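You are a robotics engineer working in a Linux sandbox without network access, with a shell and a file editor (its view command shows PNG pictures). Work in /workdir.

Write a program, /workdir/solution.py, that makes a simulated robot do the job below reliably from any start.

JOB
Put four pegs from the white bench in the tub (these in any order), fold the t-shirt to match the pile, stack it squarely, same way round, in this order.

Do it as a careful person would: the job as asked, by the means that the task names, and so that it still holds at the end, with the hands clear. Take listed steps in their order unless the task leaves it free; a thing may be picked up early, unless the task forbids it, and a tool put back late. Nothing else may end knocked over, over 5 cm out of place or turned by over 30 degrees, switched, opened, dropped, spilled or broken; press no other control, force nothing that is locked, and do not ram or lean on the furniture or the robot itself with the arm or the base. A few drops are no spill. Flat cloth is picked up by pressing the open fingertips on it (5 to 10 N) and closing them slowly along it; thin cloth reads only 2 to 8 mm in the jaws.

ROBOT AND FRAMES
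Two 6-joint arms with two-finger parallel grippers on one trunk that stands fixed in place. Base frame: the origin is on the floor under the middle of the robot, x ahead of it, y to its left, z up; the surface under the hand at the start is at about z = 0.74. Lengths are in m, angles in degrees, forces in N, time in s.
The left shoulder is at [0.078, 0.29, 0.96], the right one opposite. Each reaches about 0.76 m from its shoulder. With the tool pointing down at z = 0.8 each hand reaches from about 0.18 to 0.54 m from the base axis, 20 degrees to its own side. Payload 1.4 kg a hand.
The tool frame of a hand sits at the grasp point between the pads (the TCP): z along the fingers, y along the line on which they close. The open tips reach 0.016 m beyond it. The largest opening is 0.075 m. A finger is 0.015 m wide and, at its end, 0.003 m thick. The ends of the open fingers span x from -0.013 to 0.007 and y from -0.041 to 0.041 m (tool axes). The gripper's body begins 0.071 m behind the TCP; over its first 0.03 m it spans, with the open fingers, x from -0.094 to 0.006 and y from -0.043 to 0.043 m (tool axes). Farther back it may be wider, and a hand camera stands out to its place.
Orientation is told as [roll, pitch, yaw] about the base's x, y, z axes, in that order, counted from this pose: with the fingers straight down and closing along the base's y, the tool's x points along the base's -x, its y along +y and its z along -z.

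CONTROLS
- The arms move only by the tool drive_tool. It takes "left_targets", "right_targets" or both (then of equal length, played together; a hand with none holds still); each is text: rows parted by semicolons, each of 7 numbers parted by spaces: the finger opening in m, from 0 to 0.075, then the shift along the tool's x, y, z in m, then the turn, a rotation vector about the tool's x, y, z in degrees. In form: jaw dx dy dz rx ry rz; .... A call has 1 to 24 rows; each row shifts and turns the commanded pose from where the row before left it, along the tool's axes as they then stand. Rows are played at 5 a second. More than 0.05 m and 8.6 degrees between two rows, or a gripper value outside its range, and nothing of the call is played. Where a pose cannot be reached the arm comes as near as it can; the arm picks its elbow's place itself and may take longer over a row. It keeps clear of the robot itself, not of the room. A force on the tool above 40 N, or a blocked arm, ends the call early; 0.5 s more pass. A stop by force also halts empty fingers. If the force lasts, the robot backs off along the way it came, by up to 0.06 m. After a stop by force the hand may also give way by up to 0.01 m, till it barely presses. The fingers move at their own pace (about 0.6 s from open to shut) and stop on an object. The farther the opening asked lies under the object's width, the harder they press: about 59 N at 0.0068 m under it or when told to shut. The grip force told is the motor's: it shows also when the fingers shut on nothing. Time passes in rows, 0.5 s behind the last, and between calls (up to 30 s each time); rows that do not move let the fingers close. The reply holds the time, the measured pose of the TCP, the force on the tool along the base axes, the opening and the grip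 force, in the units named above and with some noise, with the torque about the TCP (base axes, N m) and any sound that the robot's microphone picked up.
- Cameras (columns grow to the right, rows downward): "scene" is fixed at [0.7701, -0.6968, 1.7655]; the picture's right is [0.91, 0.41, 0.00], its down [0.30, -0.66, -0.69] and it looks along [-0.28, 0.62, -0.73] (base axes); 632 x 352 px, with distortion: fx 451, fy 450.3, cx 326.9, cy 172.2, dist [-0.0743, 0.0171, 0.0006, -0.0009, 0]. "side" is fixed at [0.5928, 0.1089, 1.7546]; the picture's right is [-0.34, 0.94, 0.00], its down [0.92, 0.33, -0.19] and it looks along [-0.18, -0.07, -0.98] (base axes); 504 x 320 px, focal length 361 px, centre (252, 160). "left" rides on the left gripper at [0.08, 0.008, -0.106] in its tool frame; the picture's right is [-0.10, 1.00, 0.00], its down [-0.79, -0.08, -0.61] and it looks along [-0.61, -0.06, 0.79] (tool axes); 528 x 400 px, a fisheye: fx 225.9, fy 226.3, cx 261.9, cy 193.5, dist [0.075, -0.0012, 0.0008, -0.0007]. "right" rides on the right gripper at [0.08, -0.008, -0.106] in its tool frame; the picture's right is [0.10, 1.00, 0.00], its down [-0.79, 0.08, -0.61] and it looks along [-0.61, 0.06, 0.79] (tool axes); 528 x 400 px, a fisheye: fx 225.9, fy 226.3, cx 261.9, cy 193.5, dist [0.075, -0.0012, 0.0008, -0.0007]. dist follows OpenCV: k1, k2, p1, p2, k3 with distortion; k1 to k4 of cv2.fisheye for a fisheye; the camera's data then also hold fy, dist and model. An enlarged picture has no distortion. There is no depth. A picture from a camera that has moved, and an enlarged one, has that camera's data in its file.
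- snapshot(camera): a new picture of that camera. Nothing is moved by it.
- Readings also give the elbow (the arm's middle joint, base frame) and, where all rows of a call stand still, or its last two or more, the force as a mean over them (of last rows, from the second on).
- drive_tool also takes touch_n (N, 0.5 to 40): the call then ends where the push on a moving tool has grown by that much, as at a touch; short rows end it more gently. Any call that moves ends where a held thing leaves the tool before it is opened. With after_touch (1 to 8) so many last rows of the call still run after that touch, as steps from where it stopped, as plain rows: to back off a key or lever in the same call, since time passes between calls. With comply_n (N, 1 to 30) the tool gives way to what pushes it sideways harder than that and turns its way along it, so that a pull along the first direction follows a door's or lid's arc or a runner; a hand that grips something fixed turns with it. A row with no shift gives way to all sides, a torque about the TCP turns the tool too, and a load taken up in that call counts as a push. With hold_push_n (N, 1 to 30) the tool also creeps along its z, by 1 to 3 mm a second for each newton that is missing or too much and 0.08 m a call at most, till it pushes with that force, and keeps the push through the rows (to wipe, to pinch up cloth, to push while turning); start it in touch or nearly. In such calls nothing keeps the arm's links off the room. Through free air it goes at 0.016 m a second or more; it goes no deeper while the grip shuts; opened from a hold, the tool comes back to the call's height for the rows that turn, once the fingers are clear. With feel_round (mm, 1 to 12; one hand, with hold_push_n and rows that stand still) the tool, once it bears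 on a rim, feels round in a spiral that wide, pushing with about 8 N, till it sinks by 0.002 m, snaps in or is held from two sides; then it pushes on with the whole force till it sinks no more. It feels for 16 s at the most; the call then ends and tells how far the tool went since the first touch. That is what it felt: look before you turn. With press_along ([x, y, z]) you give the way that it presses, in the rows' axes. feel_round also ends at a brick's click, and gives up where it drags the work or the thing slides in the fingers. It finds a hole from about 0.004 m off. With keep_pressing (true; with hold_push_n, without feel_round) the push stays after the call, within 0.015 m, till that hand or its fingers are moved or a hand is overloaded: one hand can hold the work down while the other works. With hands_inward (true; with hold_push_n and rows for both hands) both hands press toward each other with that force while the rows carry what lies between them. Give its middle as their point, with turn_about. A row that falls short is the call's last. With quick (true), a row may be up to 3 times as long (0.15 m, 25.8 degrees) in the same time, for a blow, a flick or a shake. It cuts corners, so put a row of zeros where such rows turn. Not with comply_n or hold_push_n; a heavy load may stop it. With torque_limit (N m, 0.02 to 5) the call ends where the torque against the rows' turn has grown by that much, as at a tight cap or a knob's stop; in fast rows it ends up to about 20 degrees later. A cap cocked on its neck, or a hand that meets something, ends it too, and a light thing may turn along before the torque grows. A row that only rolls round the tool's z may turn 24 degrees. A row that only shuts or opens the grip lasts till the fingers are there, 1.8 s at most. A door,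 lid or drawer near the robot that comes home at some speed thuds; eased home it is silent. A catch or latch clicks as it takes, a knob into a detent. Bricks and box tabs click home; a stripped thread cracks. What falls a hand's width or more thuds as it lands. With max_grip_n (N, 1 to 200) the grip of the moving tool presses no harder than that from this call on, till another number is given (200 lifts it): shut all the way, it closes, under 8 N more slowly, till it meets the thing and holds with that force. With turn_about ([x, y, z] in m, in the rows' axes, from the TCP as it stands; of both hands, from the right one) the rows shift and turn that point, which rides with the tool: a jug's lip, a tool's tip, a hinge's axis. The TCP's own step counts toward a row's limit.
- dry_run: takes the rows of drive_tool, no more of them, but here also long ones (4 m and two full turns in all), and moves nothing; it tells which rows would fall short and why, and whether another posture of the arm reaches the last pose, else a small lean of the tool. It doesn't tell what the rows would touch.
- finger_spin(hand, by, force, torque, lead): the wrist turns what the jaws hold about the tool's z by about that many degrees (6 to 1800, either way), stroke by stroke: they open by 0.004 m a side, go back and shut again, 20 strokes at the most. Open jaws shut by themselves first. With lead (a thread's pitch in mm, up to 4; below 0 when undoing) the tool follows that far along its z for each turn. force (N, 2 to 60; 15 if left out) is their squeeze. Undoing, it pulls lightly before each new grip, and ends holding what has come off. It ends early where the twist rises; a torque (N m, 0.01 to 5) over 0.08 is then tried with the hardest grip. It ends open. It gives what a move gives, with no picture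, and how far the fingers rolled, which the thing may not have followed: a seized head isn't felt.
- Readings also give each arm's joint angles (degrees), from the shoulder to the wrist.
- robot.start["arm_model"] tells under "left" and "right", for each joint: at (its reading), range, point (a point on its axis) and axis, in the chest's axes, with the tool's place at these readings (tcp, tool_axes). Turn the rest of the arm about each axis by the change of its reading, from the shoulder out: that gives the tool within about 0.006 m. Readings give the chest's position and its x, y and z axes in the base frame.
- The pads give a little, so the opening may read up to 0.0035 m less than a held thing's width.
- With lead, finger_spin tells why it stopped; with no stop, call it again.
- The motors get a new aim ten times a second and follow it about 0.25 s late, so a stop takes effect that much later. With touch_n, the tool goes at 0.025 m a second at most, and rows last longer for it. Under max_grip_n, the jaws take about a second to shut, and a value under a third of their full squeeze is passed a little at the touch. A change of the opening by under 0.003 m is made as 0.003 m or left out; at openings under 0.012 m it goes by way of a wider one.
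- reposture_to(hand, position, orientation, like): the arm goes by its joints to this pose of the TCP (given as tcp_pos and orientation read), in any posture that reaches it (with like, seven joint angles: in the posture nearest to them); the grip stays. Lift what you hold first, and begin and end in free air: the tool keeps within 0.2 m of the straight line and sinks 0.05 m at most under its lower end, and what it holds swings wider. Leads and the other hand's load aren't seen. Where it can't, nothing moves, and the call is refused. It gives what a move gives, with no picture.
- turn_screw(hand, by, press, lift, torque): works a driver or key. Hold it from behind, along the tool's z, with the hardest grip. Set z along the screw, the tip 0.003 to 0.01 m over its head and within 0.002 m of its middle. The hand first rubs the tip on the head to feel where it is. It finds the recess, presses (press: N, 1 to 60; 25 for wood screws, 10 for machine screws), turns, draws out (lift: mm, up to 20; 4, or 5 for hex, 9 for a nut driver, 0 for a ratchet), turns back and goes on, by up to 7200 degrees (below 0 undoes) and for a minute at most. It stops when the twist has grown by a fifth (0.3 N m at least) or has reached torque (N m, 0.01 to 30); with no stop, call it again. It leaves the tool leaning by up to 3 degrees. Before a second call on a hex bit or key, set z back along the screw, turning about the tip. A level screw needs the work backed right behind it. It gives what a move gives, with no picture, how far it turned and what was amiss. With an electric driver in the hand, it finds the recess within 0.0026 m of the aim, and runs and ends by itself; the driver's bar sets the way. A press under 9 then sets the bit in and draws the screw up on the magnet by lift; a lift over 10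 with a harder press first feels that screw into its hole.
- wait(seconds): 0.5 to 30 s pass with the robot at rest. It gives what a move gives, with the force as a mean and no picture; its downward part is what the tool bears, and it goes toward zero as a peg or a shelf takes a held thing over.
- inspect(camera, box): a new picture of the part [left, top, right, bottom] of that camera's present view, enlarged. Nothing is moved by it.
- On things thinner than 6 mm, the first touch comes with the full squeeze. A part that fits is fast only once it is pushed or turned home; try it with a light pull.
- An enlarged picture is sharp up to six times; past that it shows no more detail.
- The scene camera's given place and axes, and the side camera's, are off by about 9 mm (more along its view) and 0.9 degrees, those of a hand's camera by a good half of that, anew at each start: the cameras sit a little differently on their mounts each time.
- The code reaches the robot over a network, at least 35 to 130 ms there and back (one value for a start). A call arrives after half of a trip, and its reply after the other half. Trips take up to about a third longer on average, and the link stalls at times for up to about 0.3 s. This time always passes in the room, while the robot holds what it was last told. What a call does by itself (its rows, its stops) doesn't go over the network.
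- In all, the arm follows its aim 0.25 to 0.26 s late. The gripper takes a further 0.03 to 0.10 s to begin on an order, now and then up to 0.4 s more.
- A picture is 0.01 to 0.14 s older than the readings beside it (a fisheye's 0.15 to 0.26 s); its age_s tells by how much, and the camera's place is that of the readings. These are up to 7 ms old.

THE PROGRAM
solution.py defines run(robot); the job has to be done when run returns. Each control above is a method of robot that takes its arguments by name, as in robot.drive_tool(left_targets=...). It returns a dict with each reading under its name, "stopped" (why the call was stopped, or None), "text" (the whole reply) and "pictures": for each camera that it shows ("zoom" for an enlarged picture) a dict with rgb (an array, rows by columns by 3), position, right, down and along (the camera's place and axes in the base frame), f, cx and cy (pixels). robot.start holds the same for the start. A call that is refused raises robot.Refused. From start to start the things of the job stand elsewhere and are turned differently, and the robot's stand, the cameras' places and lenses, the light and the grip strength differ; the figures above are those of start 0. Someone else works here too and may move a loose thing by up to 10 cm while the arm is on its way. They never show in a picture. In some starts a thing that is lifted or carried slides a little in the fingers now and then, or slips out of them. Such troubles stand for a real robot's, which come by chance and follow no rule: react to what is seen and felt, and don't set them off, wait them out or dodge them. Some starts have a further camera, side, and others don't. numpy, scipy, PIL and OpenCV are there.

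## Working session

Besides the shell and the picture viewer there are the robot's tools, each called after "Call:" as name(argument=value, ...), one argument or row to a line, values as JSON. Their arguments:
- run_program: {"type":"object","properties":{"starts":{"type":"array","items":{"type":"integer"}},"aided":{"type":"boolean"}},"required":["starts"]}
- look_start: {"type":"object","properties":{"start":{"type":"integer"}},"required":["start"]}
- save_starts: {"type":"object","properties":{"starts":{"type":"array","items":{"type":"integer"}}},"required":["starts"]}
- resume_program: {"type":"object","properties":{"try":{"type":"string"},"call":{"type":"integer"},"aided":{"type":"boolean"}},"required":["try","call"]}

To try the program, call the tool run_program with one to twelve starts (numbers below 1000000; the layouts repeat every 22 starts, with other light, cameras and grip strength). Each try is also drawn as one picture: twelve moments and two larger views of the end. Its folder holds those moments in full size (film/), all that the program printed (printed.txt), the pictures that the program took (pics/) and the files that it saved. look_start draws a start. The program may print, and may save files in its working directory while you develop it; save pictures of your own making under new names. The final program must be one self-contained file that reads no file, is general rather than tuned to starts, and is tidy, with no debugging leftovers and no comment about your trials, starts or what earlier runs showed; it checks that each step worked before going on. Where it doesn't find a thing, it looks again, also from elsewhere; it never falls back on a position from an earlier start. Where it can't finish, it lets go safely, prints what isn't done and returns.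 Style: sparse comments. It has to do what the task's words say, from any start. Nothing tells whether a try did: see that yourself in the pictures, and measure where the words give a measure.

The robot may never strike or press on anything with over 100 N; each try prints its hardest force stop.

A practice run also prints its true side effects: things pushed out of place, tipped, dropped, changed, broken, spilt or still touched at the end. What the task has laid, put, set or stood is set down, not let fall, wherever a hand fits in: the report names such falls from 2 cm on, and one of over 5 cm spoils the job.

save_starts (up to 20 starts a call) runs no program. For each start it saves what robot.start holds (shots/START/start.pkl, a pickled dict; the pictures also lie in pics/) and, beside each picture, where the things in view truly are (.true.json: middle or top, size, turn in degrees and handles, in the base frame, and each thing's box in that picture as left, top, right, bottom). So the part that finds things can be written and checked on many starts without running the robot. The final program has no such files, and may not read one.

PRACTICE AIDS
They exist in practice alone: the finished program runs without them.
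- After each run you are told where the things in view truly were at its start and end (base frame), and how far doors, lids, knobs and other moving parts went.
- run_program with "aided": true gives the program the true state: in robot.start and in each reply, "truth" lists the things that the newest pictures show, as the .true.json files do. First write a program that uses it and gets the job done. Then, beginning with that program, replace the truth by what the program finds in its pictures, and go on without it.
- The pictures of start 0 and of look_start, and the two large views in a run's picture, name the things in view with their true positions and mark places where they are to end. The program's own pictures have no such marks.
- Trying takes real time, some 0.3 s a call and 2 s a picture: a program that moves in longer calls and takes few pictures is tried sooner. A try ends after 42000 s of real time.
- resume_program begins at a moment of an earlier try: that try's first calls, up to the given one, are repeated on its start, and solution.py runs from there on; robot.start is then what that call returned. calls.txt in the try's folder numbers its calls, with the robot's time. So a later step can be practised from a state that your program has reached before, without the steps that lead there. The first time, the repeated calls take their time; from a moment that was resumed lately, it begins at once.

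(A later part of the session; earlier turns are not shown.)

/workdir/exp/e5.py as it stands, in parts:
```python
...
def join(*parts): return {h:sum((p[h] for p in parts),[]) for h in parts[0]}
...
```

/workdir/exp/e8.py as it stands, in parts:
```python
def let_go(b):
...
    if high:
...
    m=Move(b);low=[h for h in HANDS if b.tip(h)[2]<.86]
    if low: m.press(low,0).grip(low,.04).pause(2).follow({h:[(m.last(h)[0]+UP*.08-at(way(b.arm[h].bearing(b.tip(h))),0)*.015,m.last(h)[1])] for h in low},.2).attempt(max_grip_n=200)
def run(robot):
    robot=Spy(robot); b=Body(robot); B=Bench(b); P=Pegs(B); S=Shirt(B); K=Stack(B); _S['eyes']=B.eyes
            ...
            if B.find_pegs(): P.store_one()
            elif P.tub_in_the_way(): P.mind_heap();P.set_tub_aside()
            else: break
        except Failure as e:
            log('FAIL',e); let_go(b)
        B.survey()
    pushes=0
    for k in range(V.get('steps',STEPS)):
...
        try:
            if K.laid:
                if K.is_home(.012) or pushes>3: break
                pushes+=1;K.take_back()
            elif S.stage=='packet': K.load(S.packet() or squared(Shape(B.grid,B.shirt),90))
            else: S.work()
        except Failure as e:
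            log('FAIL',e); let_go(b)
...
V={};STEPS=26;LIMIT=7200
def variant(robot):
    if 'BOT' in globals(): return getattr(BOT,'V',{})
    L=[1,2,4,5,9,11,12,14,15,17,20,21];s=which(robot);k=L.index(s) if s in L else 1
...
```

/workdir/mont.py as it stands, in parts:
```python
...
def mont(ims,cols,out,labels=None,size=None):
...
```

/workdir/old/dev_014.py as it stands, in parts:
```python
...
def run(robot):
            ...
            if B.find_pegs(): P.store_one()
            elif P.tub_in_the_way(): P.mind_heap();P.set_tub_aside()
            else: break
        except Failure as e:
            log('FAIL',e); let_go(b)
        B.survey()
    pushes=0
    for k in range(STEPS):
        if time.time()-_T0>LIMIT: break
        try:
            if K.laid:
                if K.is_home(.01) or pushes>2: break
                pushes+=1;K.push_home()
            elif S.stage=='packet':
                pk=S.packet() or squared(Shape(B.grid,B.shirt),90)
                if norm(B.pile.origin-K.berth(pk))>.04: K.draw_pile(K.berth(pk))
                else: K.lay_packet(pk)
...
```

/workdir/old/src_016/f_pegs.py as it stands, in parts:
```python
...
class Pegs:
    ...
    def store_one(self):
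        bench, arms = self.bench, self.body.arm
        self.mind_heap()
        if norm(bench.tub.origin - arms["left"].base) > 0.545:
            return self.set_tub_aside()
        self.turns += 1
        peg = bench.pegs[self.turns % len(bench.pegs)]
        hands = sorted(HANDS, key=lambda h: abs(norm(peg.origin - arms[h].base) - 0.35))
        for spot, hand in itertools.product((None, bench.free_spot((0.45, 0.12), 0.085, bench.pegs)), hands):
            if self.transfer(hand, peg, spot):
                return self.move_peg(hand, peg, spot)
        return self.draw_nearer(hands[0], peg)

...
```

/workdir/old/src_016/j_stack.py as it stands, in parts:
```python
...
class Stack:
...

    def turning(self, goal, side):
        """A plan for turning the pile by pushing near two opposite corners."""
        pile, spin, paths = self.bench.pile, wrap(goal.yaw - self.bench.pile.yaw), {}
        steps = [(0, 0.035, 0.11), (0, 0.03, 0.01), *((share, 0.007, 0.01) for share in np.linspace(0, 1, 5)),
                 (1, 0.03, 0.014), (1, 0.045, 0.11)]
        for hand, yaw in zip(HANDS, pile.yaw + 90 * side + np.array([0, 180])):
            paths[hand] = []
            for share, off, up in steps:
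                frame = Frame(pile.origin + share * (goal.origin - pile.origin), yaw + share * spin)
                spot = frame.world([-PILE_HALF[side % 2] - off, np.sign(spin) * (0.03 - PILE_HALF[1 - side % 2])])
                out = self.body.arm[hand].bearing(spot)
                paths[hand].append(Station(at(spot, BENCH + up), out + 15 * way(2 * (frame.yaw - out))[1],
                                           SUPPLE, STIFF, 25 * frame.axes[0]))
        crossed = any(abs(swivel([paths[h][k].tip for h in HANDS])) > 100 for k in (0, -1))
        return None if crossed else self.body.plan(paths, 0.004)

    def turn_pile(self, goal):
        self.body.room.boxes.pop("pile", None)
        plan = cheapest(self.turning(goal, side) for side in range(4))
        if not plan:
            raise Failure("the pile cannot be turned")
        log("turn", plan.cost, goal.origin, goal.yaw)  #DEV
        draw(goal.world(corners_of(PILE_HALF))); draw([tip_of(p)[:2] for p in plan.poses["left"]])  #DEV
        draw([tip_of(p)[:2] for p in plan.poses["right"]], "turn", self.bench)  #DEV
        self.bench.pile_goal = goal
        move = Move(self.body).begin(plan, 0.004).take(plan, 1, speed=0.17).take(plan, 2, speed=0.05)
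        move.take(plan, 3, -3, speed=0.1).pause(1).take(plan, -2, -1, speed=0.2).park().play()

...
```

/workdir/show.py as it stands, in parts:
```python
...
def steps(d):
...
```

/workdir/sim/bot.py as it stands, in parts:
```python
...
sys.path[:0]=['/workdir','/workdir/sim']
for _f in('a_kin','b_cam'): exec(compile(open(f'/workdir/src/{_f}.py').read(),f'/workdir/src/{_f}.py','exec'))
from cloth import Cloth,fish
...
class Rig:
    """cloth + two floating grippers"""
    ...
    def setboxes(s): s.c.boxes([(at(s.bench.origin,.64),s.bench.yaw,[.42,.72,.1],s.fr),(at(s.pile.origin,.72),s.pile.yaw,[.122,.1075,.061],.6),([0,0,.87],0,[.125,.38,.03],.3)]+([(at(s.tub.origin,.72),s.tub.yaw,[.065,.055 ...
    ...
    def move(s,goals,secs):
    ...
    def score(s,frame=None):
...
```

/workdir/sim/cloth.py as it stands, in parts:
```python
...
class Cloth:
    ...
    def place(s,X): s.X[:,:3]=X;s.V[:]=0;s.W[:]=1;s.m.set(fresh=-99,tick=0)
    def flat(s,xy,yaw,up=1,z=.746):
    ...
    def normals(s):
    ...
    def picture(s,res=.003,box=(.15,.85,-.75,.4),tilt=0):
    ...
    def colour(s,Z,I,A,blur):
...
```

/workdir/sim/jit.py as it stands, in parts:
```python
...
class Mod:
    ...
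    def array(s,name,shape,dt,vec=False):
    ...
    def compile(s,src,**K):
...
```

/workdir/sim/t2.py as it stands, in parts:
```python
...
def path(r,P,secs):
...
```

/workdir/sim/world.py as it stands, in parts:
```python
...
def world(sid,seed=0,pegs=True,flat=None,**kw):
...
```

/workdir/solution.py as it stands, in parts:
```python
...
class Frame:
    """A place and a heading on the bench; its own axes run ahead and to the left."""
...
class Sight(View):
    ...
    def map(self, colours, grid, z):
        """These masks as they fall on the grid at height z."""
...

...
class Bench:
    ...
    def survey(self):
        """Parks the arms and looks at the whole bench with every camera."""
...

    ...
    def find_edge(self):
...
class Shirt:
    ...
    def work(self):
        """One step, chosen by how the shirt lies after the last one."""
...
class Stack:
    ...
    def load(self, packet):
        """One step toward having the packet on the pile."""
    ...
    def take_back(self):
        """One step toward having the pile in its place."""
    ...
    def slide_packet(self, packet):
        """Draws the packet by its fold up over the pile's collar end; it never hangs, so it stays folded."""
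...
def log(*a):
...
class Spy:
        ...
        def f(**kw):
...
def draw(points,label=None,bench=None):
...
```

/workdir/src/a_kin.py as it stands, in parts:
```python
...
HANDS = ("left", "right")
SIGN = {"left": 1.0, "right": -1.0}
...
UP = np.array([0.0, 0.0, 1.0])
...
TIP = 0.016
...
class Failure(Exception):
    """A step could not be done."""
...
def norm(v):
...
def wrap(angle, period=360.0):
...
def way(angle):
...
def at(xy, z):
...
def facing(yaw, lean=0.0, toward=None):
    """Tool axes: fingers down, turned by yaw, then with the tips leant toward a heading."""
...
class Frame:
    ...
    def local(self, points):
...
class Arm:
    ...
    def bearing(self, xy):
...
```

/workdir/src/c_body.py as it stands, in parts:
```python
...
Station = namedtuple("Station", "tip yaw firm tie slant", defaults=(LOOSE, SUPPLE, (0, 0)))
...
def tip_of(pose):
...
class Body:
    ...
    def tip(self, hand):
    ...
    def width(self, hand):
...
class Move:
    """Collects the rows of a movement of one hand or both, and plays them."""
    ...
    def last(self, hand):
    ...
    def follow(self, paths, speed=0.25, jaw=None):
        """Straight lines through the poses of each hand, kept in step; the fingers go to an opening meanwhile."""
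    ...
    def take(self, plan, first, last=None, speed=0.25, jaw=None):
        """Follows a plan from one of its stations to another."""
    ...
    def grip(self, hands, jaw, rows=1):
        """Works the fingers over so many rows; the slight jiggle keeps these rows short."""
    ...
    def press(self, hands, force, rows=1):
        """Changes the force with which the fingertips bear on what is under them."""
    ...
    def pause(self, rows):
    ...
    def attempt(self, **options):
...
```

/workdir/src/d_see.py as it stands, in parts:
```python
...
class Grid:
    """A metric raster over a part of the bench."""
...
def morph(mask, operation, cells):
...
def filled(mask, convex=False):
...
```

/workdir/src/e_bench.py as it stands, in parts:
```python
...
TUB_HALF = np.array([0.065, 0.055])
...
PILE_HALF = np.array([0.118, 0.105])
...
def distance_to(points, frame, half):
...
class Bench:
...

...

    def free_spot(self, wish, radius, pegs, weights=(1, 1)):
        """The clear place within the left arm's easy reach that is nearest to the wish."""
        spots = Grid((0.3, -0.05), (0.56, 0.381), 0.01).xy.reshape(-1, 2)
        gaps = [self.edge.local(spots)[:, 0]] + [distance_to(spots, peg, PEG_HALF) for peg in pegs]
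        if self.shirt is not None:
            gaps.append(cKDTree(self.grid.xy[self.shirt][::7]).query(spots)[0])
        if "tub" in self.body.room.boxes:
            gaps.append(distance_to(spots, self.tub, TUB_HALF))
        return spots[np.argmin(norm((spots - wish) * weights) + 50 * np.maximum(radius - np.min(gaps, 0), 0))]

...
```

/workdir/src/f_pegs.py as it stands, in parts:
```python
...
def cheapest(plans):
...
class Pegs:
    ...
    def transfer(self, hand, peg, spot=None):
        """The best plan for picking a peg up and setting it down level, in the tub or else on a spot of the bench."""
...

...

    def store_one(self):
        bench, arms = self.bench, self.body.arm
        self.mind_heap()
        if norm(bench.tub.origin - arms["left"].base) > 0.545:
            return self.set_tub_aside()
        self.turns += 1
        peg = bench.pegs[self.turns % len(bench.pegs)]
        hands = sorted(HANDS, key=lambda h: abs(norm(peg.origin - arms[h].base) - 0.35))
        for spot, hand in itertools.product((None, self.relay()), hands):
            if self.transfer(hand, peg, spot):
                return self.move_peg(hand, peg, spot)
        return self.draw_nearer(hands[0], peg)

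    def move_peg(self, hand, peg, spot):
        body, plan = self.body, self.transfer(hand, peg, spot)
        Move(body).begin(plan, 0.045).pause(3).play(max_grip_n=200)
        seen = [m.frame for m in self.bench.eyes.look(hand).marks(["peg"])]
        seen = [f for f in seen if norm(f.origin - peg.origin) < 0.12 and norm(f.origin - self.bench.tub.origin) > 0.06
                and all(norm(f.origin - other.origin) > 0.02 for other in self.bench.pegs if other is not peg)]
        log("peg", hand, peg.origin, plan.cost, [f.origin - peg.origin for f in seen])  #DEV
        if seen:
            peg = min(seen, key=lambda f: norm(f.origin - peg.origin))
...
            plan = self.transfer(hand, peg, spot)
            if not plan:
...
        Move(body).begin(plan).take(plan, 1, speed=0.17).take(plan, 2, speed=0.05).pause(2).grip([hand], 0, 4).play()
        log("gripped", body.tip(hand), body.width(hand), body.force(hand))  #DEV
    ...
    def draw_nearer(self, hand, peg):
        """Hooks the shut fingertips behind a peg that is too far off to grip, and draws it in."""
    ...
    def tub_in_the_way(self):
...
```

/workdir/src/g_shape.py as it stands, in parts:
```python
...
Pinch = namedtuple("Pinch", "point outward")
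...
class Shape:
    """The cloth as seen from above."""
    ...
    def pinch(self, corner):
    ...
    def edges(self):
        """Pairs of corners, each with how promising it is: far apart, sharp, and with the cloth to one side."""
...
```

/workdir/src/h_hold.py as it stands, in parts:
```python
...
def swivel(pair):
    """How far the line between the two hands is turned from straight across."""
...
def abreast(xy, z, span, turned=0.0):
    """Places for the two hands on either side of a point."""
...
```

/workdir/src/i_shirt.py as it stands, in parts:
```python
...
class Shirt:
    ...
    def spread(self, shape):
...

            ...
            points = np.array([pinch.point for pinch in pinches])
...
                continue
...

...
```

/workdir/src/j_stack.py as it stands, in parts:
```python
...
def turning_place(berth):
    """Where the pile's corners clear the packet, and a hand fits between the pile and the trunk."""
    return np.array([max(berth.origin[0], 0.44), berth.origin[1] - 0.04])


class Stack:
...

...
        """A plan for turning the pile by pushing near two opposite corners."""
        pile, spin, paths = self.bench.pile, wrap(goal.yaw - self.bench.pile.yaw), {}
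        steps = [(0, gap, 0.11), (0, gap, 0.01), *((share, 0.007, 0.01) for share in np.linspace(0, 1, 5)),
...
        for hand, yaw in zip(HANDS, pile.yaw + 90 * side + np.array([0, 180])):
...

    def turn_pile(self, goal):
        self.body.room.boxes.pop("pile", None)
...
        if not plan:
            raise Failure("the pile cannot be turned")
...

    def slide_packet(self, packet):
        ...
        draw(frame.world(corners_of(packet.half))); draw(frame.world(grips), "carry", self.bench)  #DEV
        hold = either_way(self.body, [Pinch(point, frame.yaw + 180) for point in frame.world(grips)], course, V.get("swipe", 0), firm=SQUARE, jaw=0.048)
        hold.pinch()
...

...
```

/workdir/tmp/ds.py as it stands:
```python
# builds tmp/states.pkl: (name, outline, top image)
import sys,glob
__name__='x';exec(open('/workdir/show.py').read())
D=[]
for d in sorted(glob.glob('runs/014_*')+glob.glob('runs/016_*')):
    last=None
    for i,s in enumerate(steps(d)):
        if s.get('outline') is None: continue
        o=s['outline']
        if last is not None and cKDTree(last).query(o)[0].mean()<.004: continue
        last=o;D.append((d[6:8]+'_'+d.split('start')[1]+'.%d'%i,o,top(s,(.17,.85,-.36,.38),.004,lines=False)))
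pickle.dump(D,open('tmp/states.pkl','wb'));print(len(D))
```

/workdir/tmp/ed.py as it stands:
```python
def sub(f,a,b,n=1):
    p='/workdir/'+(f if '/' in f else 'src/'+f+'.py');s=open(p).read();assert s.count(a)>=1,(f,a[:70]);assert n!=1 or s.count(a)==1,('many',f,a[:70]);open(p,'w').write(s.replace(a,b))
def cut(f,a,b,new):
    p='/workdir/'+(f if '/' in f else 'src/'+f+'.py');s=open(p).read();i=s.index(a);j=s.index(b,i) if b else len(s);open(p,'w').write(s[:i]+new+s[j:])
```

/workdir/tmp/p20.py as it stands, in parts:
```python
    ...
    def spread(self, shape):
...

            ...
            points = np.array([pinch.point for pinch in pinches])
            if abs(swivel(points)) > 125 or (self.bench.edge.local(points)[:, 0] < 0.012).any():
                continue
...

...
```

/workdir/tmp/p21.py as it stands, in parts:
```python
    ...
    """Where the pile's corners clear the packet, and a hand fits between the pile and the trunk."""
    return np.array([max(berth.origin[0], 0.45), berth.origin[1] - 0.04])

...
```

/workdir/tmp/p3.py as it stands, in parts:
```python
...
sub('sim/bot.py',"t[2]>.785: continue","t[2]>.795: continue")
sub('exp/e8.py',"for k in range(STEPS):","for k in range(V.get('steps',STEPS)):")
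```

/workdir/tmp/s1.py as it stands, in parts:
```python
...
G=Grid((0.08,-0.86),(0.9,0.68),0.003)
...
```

```bash
cd /workdir; grep -h "peg left\|peg right\|tub plan\|FAIL\|lowered" runs/016_start*/log.txt | grep -v "no two\|missed the cloth" | cut -c1-120 | awk '{$1="";$2="";$3="";print}' | grep -v "^   lowered" | head -n 100; grep -c "missed the cloth" runs/016_start*/log.txt | tr '\n' ' '; grep -B1 -h "missed the cloth" runs/016_start*/log.txt | grep pinched | cut -c1-150; cat runs/016_start20/printed.txt | tail -n 5
```

```text
   tub plan 1.5048 [0.37 0.31] -180.0 [ 0.008 0.007 -1. ]
   peg left [0.299 0.453] 0.03 [array([-0.011, 0.007])]
   peg left [0.455 0.202] 0.008 []
   peg left [0.693 0.333] 1.8783 [array([0.012, 0.011])]
   peg left [0.54 0.356] 0.0291 [array([-0.005, 0.008])]
   tub plan 0.0008 [0.48 0.38] -180.0 [ 0. 0.006 -1. ]
   FAIL a movement was stopped (out of reach)
   tub plan 4.0806 [0.48 0.38] -180.0 [ 0.446 0.184 -0.876]
   peg left [0.368 0.014] 0.2145 [array([-0.002, 0. ])]
   peg left [0.551 0.021] 0.7456 [array([ 0.023, -0.004])]
   peg left [0.365 0.103] 0.2058 []
   peg left [0.231 0.306] 3.9052 []
   tub plan 4.6699 [0.42 0.15] 90.0 [ 0.6 0.297 -0.743]
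   peg left [0.466 0.267] 0.0173 [array([-0.004, 0.004])]
   peg left [0.454 0.418] 0.8727 [array([0.005, 0.005])]
   peg left [0.516 0.047] 0.2762 [array([0.012, 0.005])]
   peg right [ 0.372 -0.008] 1.2758 [array([-0.002, -0.005])]
   tub plan 3.0003 [0.48 0.38] 0.0 [-0. -0.003 -1. ]
   tub plan 4.8897 [0.54 0.38] 90.0 [ 0.576 -0.36 -0.734]
   peg left [0.267 0.268] 3.5057 []
   peg left [0.451 0.073] 1.2965 [array([-0.004, -0. ])]
   peg left [0.664 0.366] 16.8315 [array([0.003, 0.001])]
   peg left [0.385 0.316] 0.1247 [array([0.008, 0.004])]
   peg left [0.451 0.121] 0.4852 []
   tub plan 15.2463 [0.39 0.21] -180.0 [ 0.804 -0.238 -0.546]
   peg left [0.462 0.329] 0.0029 [array([-0.002, 0.003])]
   peg left [0.357 0.039] 0.0017 [array([0.01 , 0.004])]
   peg left [0.571 0.287] 0.1623 [array([-0.001, 0.007])]
   peg left [0.525 0.058] 0.2651 [array([0.002, 0.002])]
   tub plan 0.002 [0.48 0.38] -180.0 [ 0.017 -0. -1. ]
   FAIL a movement was stopped (out of reach)
   tub plan 7.5366 [0.42 0.38] 90.0 [ 0.697 0.339 -0.632]
   peg left [0.333 0.201] 0.0042 [array([ 0.002, -0.003])]
   peg left [ 0.344 -0.053] 0.1984 [array([ 0.006, -0.006])]
   peg left [0.345 0.113] 0.0049 [array([0.006, 0.002])]
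   peg left [0.554 0.361] 0.3375 [array([-0.002, 0.006])]
   tub plan 5.6402 [0.51 0.38] -180.0 [ 0.569 0.349 -0.745]
   peg left [0.356 0.33 ] 0.2592 [array([-0.007, 0.002])]
   peg left [0.546 0.151] 0.2866 [array([ 0.001, -0.003])]
   peg left [0.537 0.029] 0.4756 [array([-0.002, 0.001])]
   peg left [0.418 0.206] 0.0392 [array([0.002, 0.007])]
   FAIL a movement was stopped (stopped in row 5 (right hand): the held thing left the tool; the commanded po
   tub plan 11.0305 [0.46 0.22] 0.0 [ 0.829 -0.011 -0.559]
   peg left [0.655 0.165] 2.288 [array([0.01 , 0.003])]
   FAIL the peg has moved
   peg left [0.533 0.341] 0.0061 [array([0.001, 0.009])]
   peg left [ 0.281 -0.037] 0.0337 [array([ 0.004, -0.006])]
   peg left [0.654 0.165] 2.0093 [array([0.012, 0. ])]
   FAIL the peg has moved
   peg left [0.341 0.286] 0.008 [array([-0.007, -0.004])]
   peg left [0.655 0.165] 2.4364 [array([0.01 , 0.003])]
   FAIL the peg has moved
   peg left [0.655 0.165] 2.3409 [array([0.011, 0.002])]
   FAIL the peg has moved
   peg left [0.655 0.165] 2.3443 [array([ 0.01, -0. ])]
   FAIL the peg has moved
   FAIL a movement was stopped (stopped in row 11 (left hand): the force on the tool passed its limit at 61
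   FAIL a movement was stopped (stopped in row 11 (left hand): the force on the tool passed its limit at 56
   FAIL a movement was stopped (stopped in row 11 (right hand): the force on the tool passed its limit at 9
   tub plan 20.5384 [0.36 0.31] 90.0 [ 0.733 -0.378 -0.565]
   FAIL the tub has moved
   tub plan 20.9101 [0.36 0.31] 90.0 [ 0.735 -0.376 -0.564]
   FAIL a movement was stopped (out of reach)
   peg left [0.569 0.289] 0.146 [array([-0.039, 0.011])]
   FAIL the fingers missed the peg
   peg left [0.275 0.499] 0.104 [array([-0.006, 0.008])]
   peg left [0.492 0.22 ] 0.0049 [array([ 0.002, -0.002])]
   peg left [0.57 0.283] 0.1564 [array([-0.04 , -0.001])]
   peg left [0.471 0.535] 0.7089 [array([0.008, 0.003])]
   tub plan 2.7477 [0.48 0.38] -180.0 [ 0.011 0.002 -1. ]
   FAIL a movement was stopped (out of reach)
   peg left [0.323 0.33 ] 0.008 [array([-0.001, 0.007])]
   peg right [ 0.681 -0.036] 5.9503 []
   peg left [0.668 0.299] 8.0032 []
   peg left [0.478 0.114] 0.0028 [array([-0.002, -0.006])]
   peg left [0.387 0.05 ] 0.0067 [array([-0.008, -0.01 ])]
   peg left [0.503 0.291] 0.0023 [array([-0.007, 0.003])]
   tub plan 2.3354 [0.48 0.38] -180.0 [ 0.005 -0.014 -1. ]
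   peg left [0.219 0.294] 15.5421 []
   peg left [0.492 0.026] 0.1949 [array([-0.004, 0.003])]
   peg left [0.627 0.079] 1.665 [array([ 0.01 , -0.002])]
   peg left [0.525 0.139] 0.0028 []
   peg right [ 0.711 -0.138] 7.5467 [array([ 0.003, -0.007])]
   peg left [0.478 0.071] 0.0042 []
   tub plan 2.2556 [0.48 0.38] -180.0 [ 0.006 -0.014 -1. ]
   FAIL a movement was stopped (stopped in row 1 (right hand): the held thing left the tool; the commanded
   tub plan 11.8352 [0.48 0.38] -180.0 [ 0.828 0.044 -0.559]
   FAIL the tub has moved
   tub plan 11.9528 [0.48 0.38] -180.0 [ 0.787 0.056 -0.614]
   peg left [0.409 0.215] 0.3101 [array([-0.006, 0.002])]
   peg left [0.456 0.132] 0.2744 [array([-0.005, -0. ])]
   peg left [0.324 0.032] 0.3096 [array([ 0.008, -0.007])]
   peg left [0.551 0.236] 0.0199 []
runs/016_start1/log.txt:0 runs/016_start11/log.txt:1 runs/016_start12/log.txt:1 runs/016_start14/log.txt:0 runs/016_start15/log.txt:1 runs/016_start17/log.txt:0 runs/016_start2/log.txt:0 runs/016_start20/log.txt:0 runs/016_start21/log.txt:0 runs/016_start4/log.txt:0 runs/016_start5/log.txt:1 runs/016_start9/log.txt:0 [94 134s 573] pinched [[0.2475, -0.1595, 0.7451], [0.4481, -0.2072, 0.7409]] [0.0037, 0.0007] [7.5, 5.2]
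[103 145s 722] pinched [[0.4539, -0.185, 0.7459], [0.6608, -0.1949, 0.7446]] [0.0036, 0.0] [7.4, 5.5]
[104 147s 689] pinched [[0.6015, -0.091, 0.7478], [0.3884, -0.0909, 0.737]] [0.0, 0.004] [8.8, 6.7]
[192 290s 3980] pinched [[0.6375, 0.145, 0.7497], [0.3948, 0.1558, 0.7466]] [0.0026, 0.0] [6.2, 7.7]
```

```bash
cd /workdir/tmp; cat > p22.py <<'E'
from ed import *
sub('f_pegs','''            plan = self.transfer(hand, peg, spot)
            if not plan:
                raise Failure("the peg has moved")
''','''            spot = spot if self.transfer(hand, peg, spot) else self.relay()
            plan = self.transfer(hand, peg, spot)
            if not plan:
                return self.draw_nearer(hand, peg)
''')
sub('f_pegs','(None, bench.free_spot((0.45, 0.12), 0.085, bench.pegs))','(None, self.relay())')
sub('f_pegs','''    def store_one(self):''','''    def relay(self):
        """A spot for a peg that cannot go into the tub at one go."""
        return self.bench.free_spot((0.45, 0.12), 0.085, self.bench.pegs)

    def store_one(self):''')
sub('j_stack','0.45), berth','0.44), berth')
sub('j_stack','def turning(self, goal, side):','def turning(self, goal, side, gap=0.03):')
sub('j_stack','[(0, 0.035, 0.11), (0, 0.03, 0.01), *','[(0, gap, 0.11), (0, gap, 0.01), *')
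sub('j_stack','(1, 0.03, 0.014), (1, 0.045, 0.11)]','(1, gap, 0.014), (1, 1.5 * gap, 0.11)]')
sub('j_stack','''        plan = cheapest(self.turning(goal, side) for side in range(4))
''','''        plan = next(filter(None, (cheapest(self.turning(goal, side, gap) for side in range(4)) for gap in (0.03, 0.018))), None)
''')
sub('i_shirt','''            if abs(swivel(points)) > 125 or (self.bench.edge.local(points)[:, 0] < 0.012).any():''','''            if abs(swivel(points)) > 125 or not self.bench.is_free(np.vstack([points, pair])):''')
sub('e_bench','''    def free_spot(self''','''    def is_free(self, points):
        """Whether fingertips can come down on the bench at all of these places."""
        gaps = [distance_to(points, thing, half) - 0.03 for thing, half in ((self.tub, TUB_HALF), (self.pile, PILE_HALF)) if thing]
        return np.min([self.edge.local(points)[:, 0], *gaps]) > 0

    def free_spot(self''')
cut('exp/e8.py','def let_go','def run','''def let_go(b):
    high=[h for h in HANDS if b.tip(h)[2]>.82 and b.row[h].jaw==0 and b.width(h)>.0006]
    if high:
        p=b.plan({h:[Station([.36,.03+SIGN[h]*.12,.77],b.arm[h].bearing([.4,0]))] for h in HANDS},.03)
        Move(b).take(p,0,speed=.25).attempt()
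    m=Move(b);low=[h for h in HANDS if b.tip(h)[2]<.86]
    if low: m.press(low,0).grip(low,.04).pause(2).follow({h:[(m.last(h)[0]+UP*.08-at(way(b.arm[h].bearing(b.tip(h))),0)*.015,m.last(h)[1])] for h in low},.2).attempt(max_grip_n=200)
''')
sub('exp/e8.py',"V['lax']=k>=9 or time.time()-_T0>4300","V['lax']=k>=11 or time.time()-_T0>4800")
sub('exp/e8.py',"return dict(tilt=[6,9,12][k%3],wipe=[.03,0][k%2],swipe=[0,0,.02,.02][k%4],end=.028)","return dict(speed=[.4,.3,.4][k%3],slope=[(.25,.18),(.25,.18),(.24,.15)][k%3],wipe=[.03,0][k%2],swipe=[0,0,.02,.02][k%4])")
sub('exp/e8.py',"        if time.time()-_T0>LIMIT: break","        if time.time()-_T0>LIMIT-1500*(S.stage=='loose') or not B.tub or P.tub_in_the_way(): break")
E
python3 p22.py; cd ..; ./build.sh exp/devlib.py exp/which.py exp/e8.py; export OPENBLAS_NUM_THREADS=1; rm -f v/a.png; cd sim; time python3 go.py 20:0 4:1 15:2 21:3 pegs=False "V=[dict(steps=0,kw=dict(pegs=True)),dict(kw=dict(flat=(.47,.03,-90,1))),dict(steps=9),dict(kw=dict(c=.012,flat=(.47,.03,-80,-1)))]" && cd .. && python3 show.py tmp/w/4_1 tmp/w/15_2 tmp/w/21_3 cols=11 res=.0045; tail -qn1 tmp/w/4_1/log.txt tmp/w/21_3/log.txt; grep -h -B3 "out of reach)" runs/016_start21/log.txt | cut -c1-200
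```

```text
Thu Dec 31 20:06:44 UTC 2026
20:0 t=131/16 pegs 4 tub 0.446 -88 pile 0.000 [] 0 []
4:1 t=118/37 pegs 0 tub 0.000 0 pile 0.032 [] 0 []
15:2 t=154/73 pegs 0 tub 0.000 0 pile 0.000 [] 0 []
21:3 t=127/42 pegs 0 tub 0.000 0 pile 0.063 [] 1 ['the pile cannot be pushed back to its pl']
[80 118s 37] END 10 packet True {'edges': [-0.062, -0.031, 0.019, 0.028], 'size': [0.202, 0.211], 'yaw': 1, 'fill': 0.77, 'neck': [0.016, -0.039], 'up': True, 'z': [0.757, 0.839]}
[87 127s 42] END 11 packet True {'edges': [-0.046, -0.014, 0.022, 0.024], 'size': [0.22, 0.224], 'yaw': -1, 'fill': 0.89, 'neck': [0.053, -0.015], 'up': True, 'z': [0.761, 0.831]}
[41 46s 178] tub plan 20.9101 [0.36 0.31] 90.0 [ 0.735 -0.376 -0.564]
[43 54s 202] tub gripped [0.74 0.4  0.78] 0.0026 [1.  0.2 1.3]
[45 59s 225]   > left hand out of reach, approached as far as the arm can: row 7 (row 7: the arm would meet the robot's body; short by 0.014 m and 1.0 degrees)
[45 59s 225] FAIL a movement was stopped (out of reach)
--
[267 415s 6516] stretch 0.4731 0.4479
[268 416s 6526] stretch 0.5331 0.4773
[269 420s 6581]   > left hand out of reach, approached as far as the arm can: row 16 (row 16: the arm would meet the robot's body; short by 0.016 m and 3.0 degrees)
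[269 420s 6581] FAIL a movement was stopped (out of reach)
real	1m30.056s
user	2m45.936s
sys	0m1.427s
```

View /workdir/v/a.png

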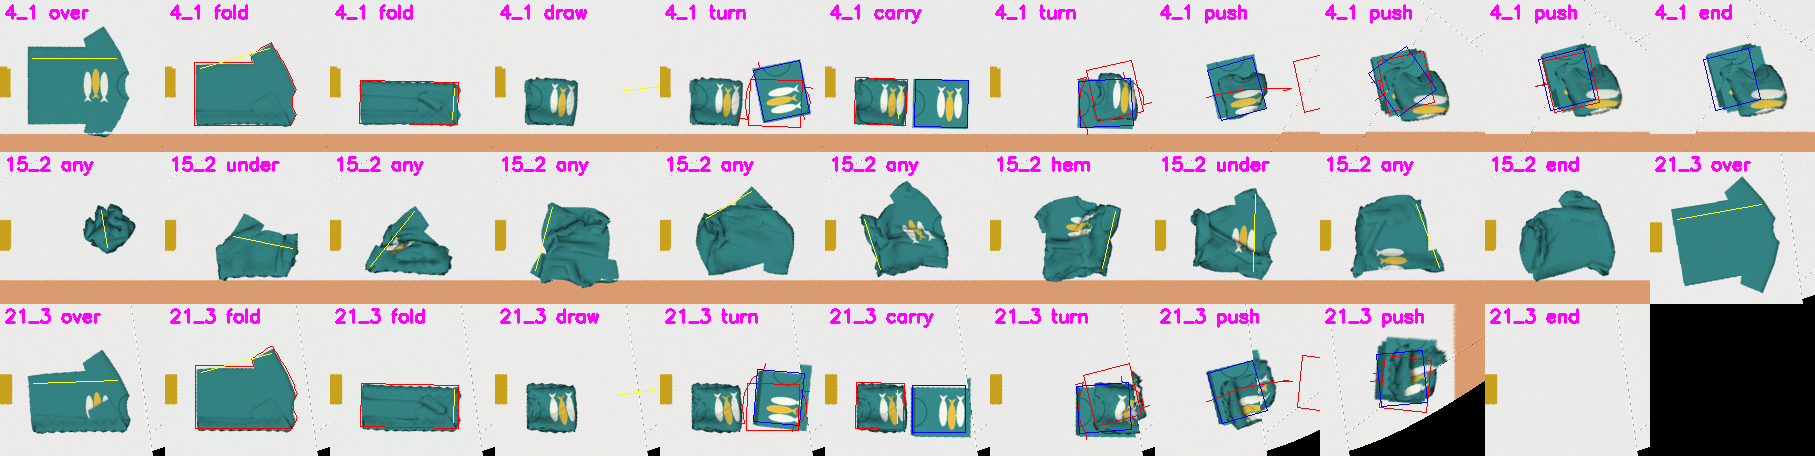

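```bash
cd /workdir; export OPENBLAS_NUM_THREADS=1; cat > sim/eg.py <<'E'
# end game lab: eg.py "[V,...]" [film]; starts from a cached packet beside the turned pile
from world import *
from multiprocessing import Pool
SRC=open('/workdir/solution.py').read()
def side(b,res=.002):
    c=b.c;X=c.X[:,:3].astype(float);Z,I,A=c.draw(np.c_[(.3-X[:,1])/res,(.93-X[:,2]-.25*(X[:,0]-.3))/res],X[:,0]-.25*X[:,2]+1,np.c_[c.U,.45+.55*abs(c.normals()@[-.5,.35,.79]),X[:,2]],c.T,300,100)
    im=np.where((I>=0)[...,None],c.colour(Z,I,A,3),215).astype(np.uint8)[...,::-1].copy();y=b.pile.origin[1]
    cv2.rectangle(im,(int((.3-y-.122)/res),int((.93-.781)/res)),(int((.3-y+.122)/res),95),(0,0,255))
    t=c.picture(res,(.25,.57,-.3,.3));cv2.polylines(t,[np.int32(([.57,.3]-b.pile.world(np.array([[1,1],[1,-1],[-1,-1],[-1,1]])*[.122,.1075]))[:,::-1]/res)],True,(0,0,255));return np.vstack([t,im])
def one(a):
    k,VV=a;VV=dict(VV);kw=VV.pop('kw',{});d=f'/workdir/tmp/w/e{k}';os.makedirs(d,exist_ok=True);os.chdir(d);os.system('rm -f log.txt steps.pkl')
    b=world(4,VV.get('seed',1),pegs=False,flat=(.47,.03,-90,1),**kw);G={'BOT':b};exec(compile(SRC,'/workdir/solution.py','exec'),G);G['V'].update(VV,lax=1)
    r=G['Spy'](b);y=G['Body'](r);B=G['Bench'](y);S=G['Shirt'](B);K=G['Stack'](B);G['_S']['eyes']=B.eyes;G['held']=G['draw']=lambda *a:0;F=[]
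    b.snap=lambda:F.append((side(b),''));f='/workdir/tmp/pk_%s_%s.npy'%(VV.get('seed',1),''.join(map(str,kw.values())))
    B.survey();B.find_edge()
    if VV.get('fresh') or not os.path.exists(f):
        while S.stage!='packet':
            b.every=VV.get('film') if S.stage==VV.get('fresh') else None
            S.work();B.survey()
        np.save(f,b.c.X[:,:3])
    else: b.c.place(np.load(f));B.survey()
    b.every=None;F.append((side(b),str(k)));P=lambda:G['squared'](G['Shape'](B.grid,B.shirt),90);p=P();K.home=B.pile
    b.pile=Frame(p.frame.world([-p.half[0]-G['PILE_GAP']-.118,0]),p.frame.yaw);b.setboxes();B.pile=G['Frame'](b.pile.origin,b.pile.yaw);B.survey()
    b.every=VV.get('film') if not VV.get('fresh') else None;K.slide_packet(P());b.every=None;B.survey();F.append((side(b),'laid'));o=f'{k} {VV} {p.half.round(3)} {b.score()}'
    for n in range(VV.get('back',0)):
        b.every=VV.get('film2');K.take_back();B.survey();F.append((side(b),'back'));o+='\n   '+str(b.score())
    print(o,flush=True);return F
if __name__=='__main__':
    cv2.setNumThreads(0);F=sum(Pool(2).map(one,list(enumerate(eval(sys.argv[1]))),1),[]);mont([f[0] for f in F],6,'/workdir/v/a.png',[f[1] for f in F])
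E
cd sim; time python3 eg.py "[dict(film=.5,back=1)]"
```

```text
0 {'film': 0.5, 'back': 1} [0.115 0.102] {'edges': [-0.033, 0.006, 0.004, 0.016], 'size': [0.21, 0.236], 'yaw': 6, 'fill': 0.76, 'neck': [0.058, 0.001], 'up': True, 'z': [0.778, 0.838]}
   {'edges': [-0.033, 0.006, 0.004, 0.016], 'size': [0.21, 0.236], 'yaw': 6, 'fill': 0.76, 'neck': [0.058, 0.001], 'up': True, 'z': [0.778, 0.838]}
real	0m33.853s
user	0m33.193s
sys	0m0.317s
```

View /workdir/v/a.png

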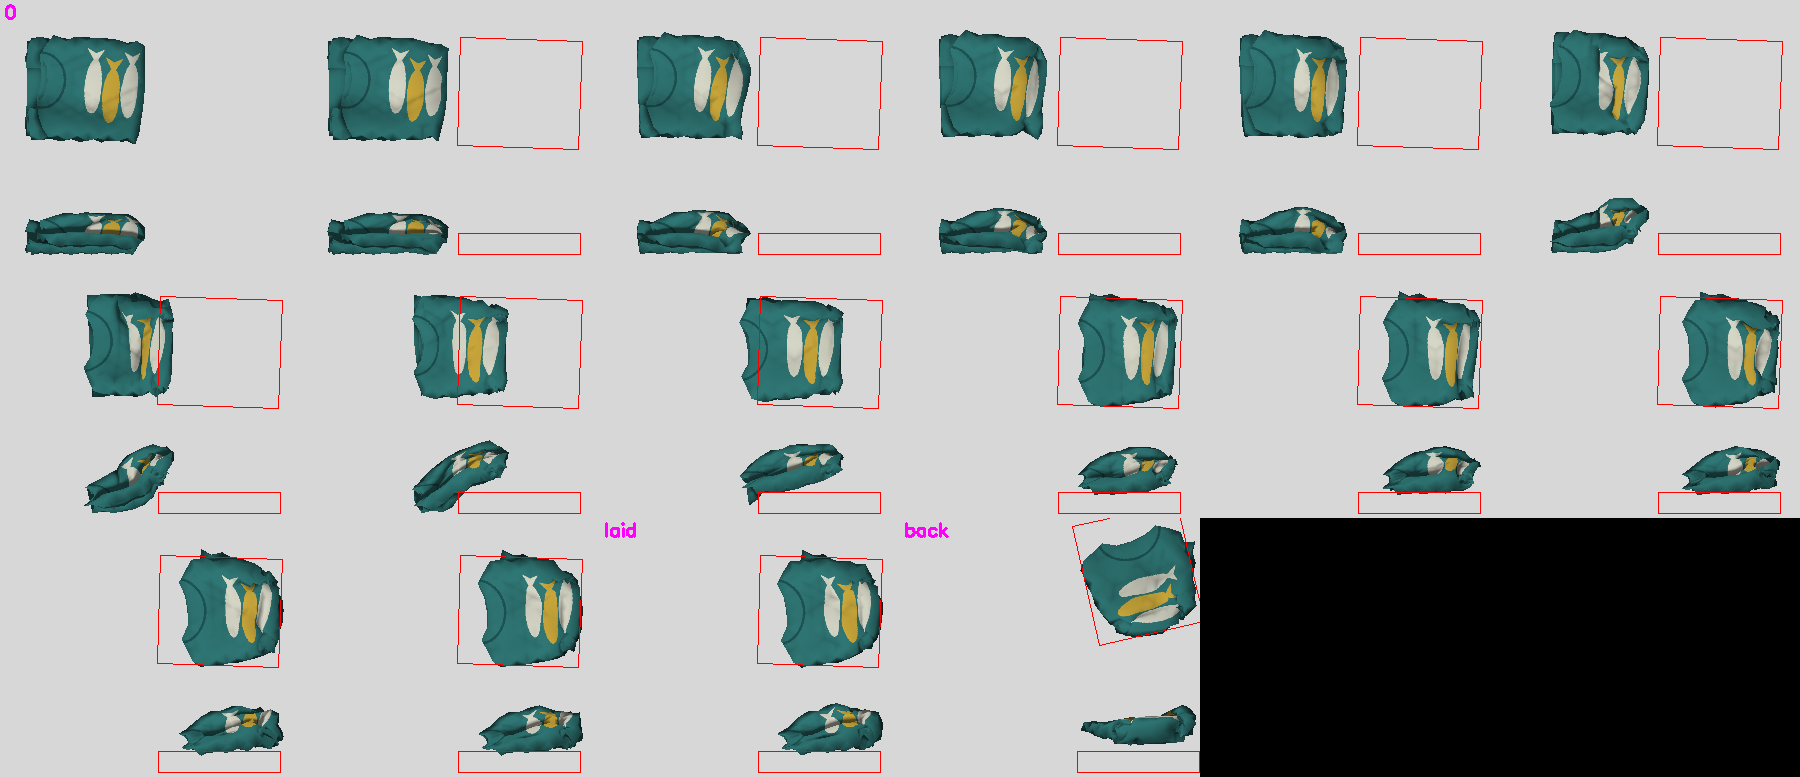

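```bash
cd /workdir/tmp; cat > p23.py <<'E'
from ed import *
sub('j_stack','[Pinch(point, frame.yaw + 180) for point in frame.world(grips)]','[Pinch(point, frame.yaw + 180 - side * V.get("splay", 0)) for point, side in zip(frame.world(grips), (1, -1))]')
sub('exp/e8.py',"swipe=[0,0,.02,.02][k%4])","swipe=[0,0,.02,.02][k%4],splay=50*(k in(1,3,6,8)),end=.032)")
E
python3 p23.py; cd ..; ./build.sh exp/devlib.py exp/which.py exp/e8.py; export OPENBLAS_NUM_THREADS=1; cat > sim/gen.py <<'E'
# gen.py seed secs: stand-in states after random two-corner holds -> tmp/gen/<seed>.pkl
import time
from bot import *
for _f in('c_body','d_see','e_bench','g_shape','h_hold'): exec(open(f'/workdir/src/{_f}.py').read())
cv2.setNumThreads(0);G=Grid((0.05,-0.5),(0.95,0.5),0.003);V={}
def sil(r):
    m=np.zeros(G.xy.shape[:2],np.uint8);P=np.int32(np.round((r.c.X[:,:2]-G.low)/G.step*16))[:,::-1]
    for t in r.c.T: cv2.fillConvexPoly(m,np.ascontiguousarray(P[t]),1,shift=4)
    return Shape(G,filled(morph(m,cv2.MORPH_OPEN,1)))
def hold(r,P,dump=False):
    pts=np.array([p.point for p in P]);out=np.array([p.outward for p in P]);tw=wrap(out-90-swivel(pts),180);g=r.rng
    def go(pair,sp,j=None):
        now=np.array([tip_of(r.cmd[h]) for h in HANDS]);r.move({h:(pair[i]+UP*TIP,facing(tw[i]+swivel(pair)),r.cmd[h][2] if j is None else j) for i,h in enumerate(HANDS)},max(norm(pair-now).max()/sp,.1))
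    go(at(pts+.021*way(out),.9),3,.042);r.move({},.6);go(at(pts+.021*way(out),.735),1);r.move({},.5);go(at(pts,.738),.04,0);r.move({},.3)
    span=min(r.geo if all(r.pin.values()) else .3,.54)*(g.uniform(.3,.8) if dump else 1);s0=norm(pts[0]-pts[1])
    go(at(pts,.84),.4);go(abreast((pts.mean(0)+[.47,0])/2,1.02,s0,swivel(pts)/2),.6);go(abreast([.5,0],1.23,span),.6)
    z,x,a,b=(1.15,.76,.25,.18) if span>.42 else(1.25,.74,g.uniform(.05,.11),.04)
    go(abreast([x,0],z,span),.45);r.move({},.7);go(abreast([x-a,0],z-b,span),.45);go(abreast([.365+.15*dump,0],.81,span),.45);go(abreast([.305+.15*dump,0],.76,span),.25)
    r.move({},.3);go(abreast([.305+.15*dump,0],.76,span),1,.03);r.move({},.3);go(abreast([.3,0],1.1,span),1);r.awake=.3;r.move({},.35);return span
seed,T=int(sys.argv[1]),time.time()+float(sys.argv[2]);os.makedirs('/workdir/tmp/gen',exist_ok=True)
R=[Rig(near=.1,pile=((.5,-2),0),seed=seed*10+k,c=c) for k,c in enumerate((.011,.014,.017))]
for n in itertools.count():
    r=R[n%3];g=r.rng;r.c.flat((.5,0),g.uniform(0,360),g.choice([-1,1]));r.pin={h:[] for h in HANDS}
    for k in range(4):
        if time.time()>T: sys.exit()
        try:
            s=sil(r)
            if k==0 or g.random()<.2:
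                pair=max((s.points[g.integers(len(s.points),size=2)] for _ in range(3)),key=lambda p:-abs(norm(p[0]-p[1])-.35))
            else: pair=max(s.edges(),key=lambda e:g.normal(e[0],.05)-.25*(e[1][:,0].max()<.38))[1]
            if abs(swivel(pair))>90: pair=pair[::-1]
            span=hold(r,[s.pinch(c) for c in pair],k==0 and g.random()<.5)
            with open(f'/workdir/tmp/gen/{seed}.pkl','ab') as f: pickle.dump((n,k,span,r.c.X[:,:3].astype(np.float16)),f)
        except Exception as e: print(repr(e),flush=True);break
E
cd sim; timeout 100 python3 eg.py "[dict(splay=50),dict(splay=50,swipe=.02)]"; nohup python3 gen.py 1 7000 > ../tmp/g1.log 2>&1 & cd /workdir/sim; nohup python3 gen.py 2 7000 > ../tmp/g2.log 2>&1 & sleep 25; cat /workdir/tmp/g?.log; ls -la /workdir/tmp/gen; cd /workdir
```

```text
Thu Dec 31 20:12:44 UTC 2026
0 {'splay': 50} [0.116 0.102] {'edges': [-0.037, -0.007, -0.001, 0.019], 'size': [0.204, 0.225], 'yaw': -6, 'fill': 0.82, 'neck': [0.054, -0.039], 'up': True, 'z': [0.762, 0.835]}
1 {'splay': 50, 'swipe': 0.02} [0.116 0.102] {'edges': [-0.061, -0.017, 0.019, 0.013], 'size': [0.201, 0.211], 'yaw': 2, 'fill': 0.76, 'neck': [0.031, -0.034], 'up': True, 'z': [0.762, 0.854]}
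total 56
drwxr-xr-x 2 agent agent  4096 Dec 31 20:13 .
drwxr-xr-x 4 agent agent  4096 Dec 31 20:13 ..
-rw-r--r-- 1 agent agent 20925 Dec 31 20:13 1.pkl
-rw-r--r-- 1 agent agent 20925 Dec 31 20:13 2.pkl
```

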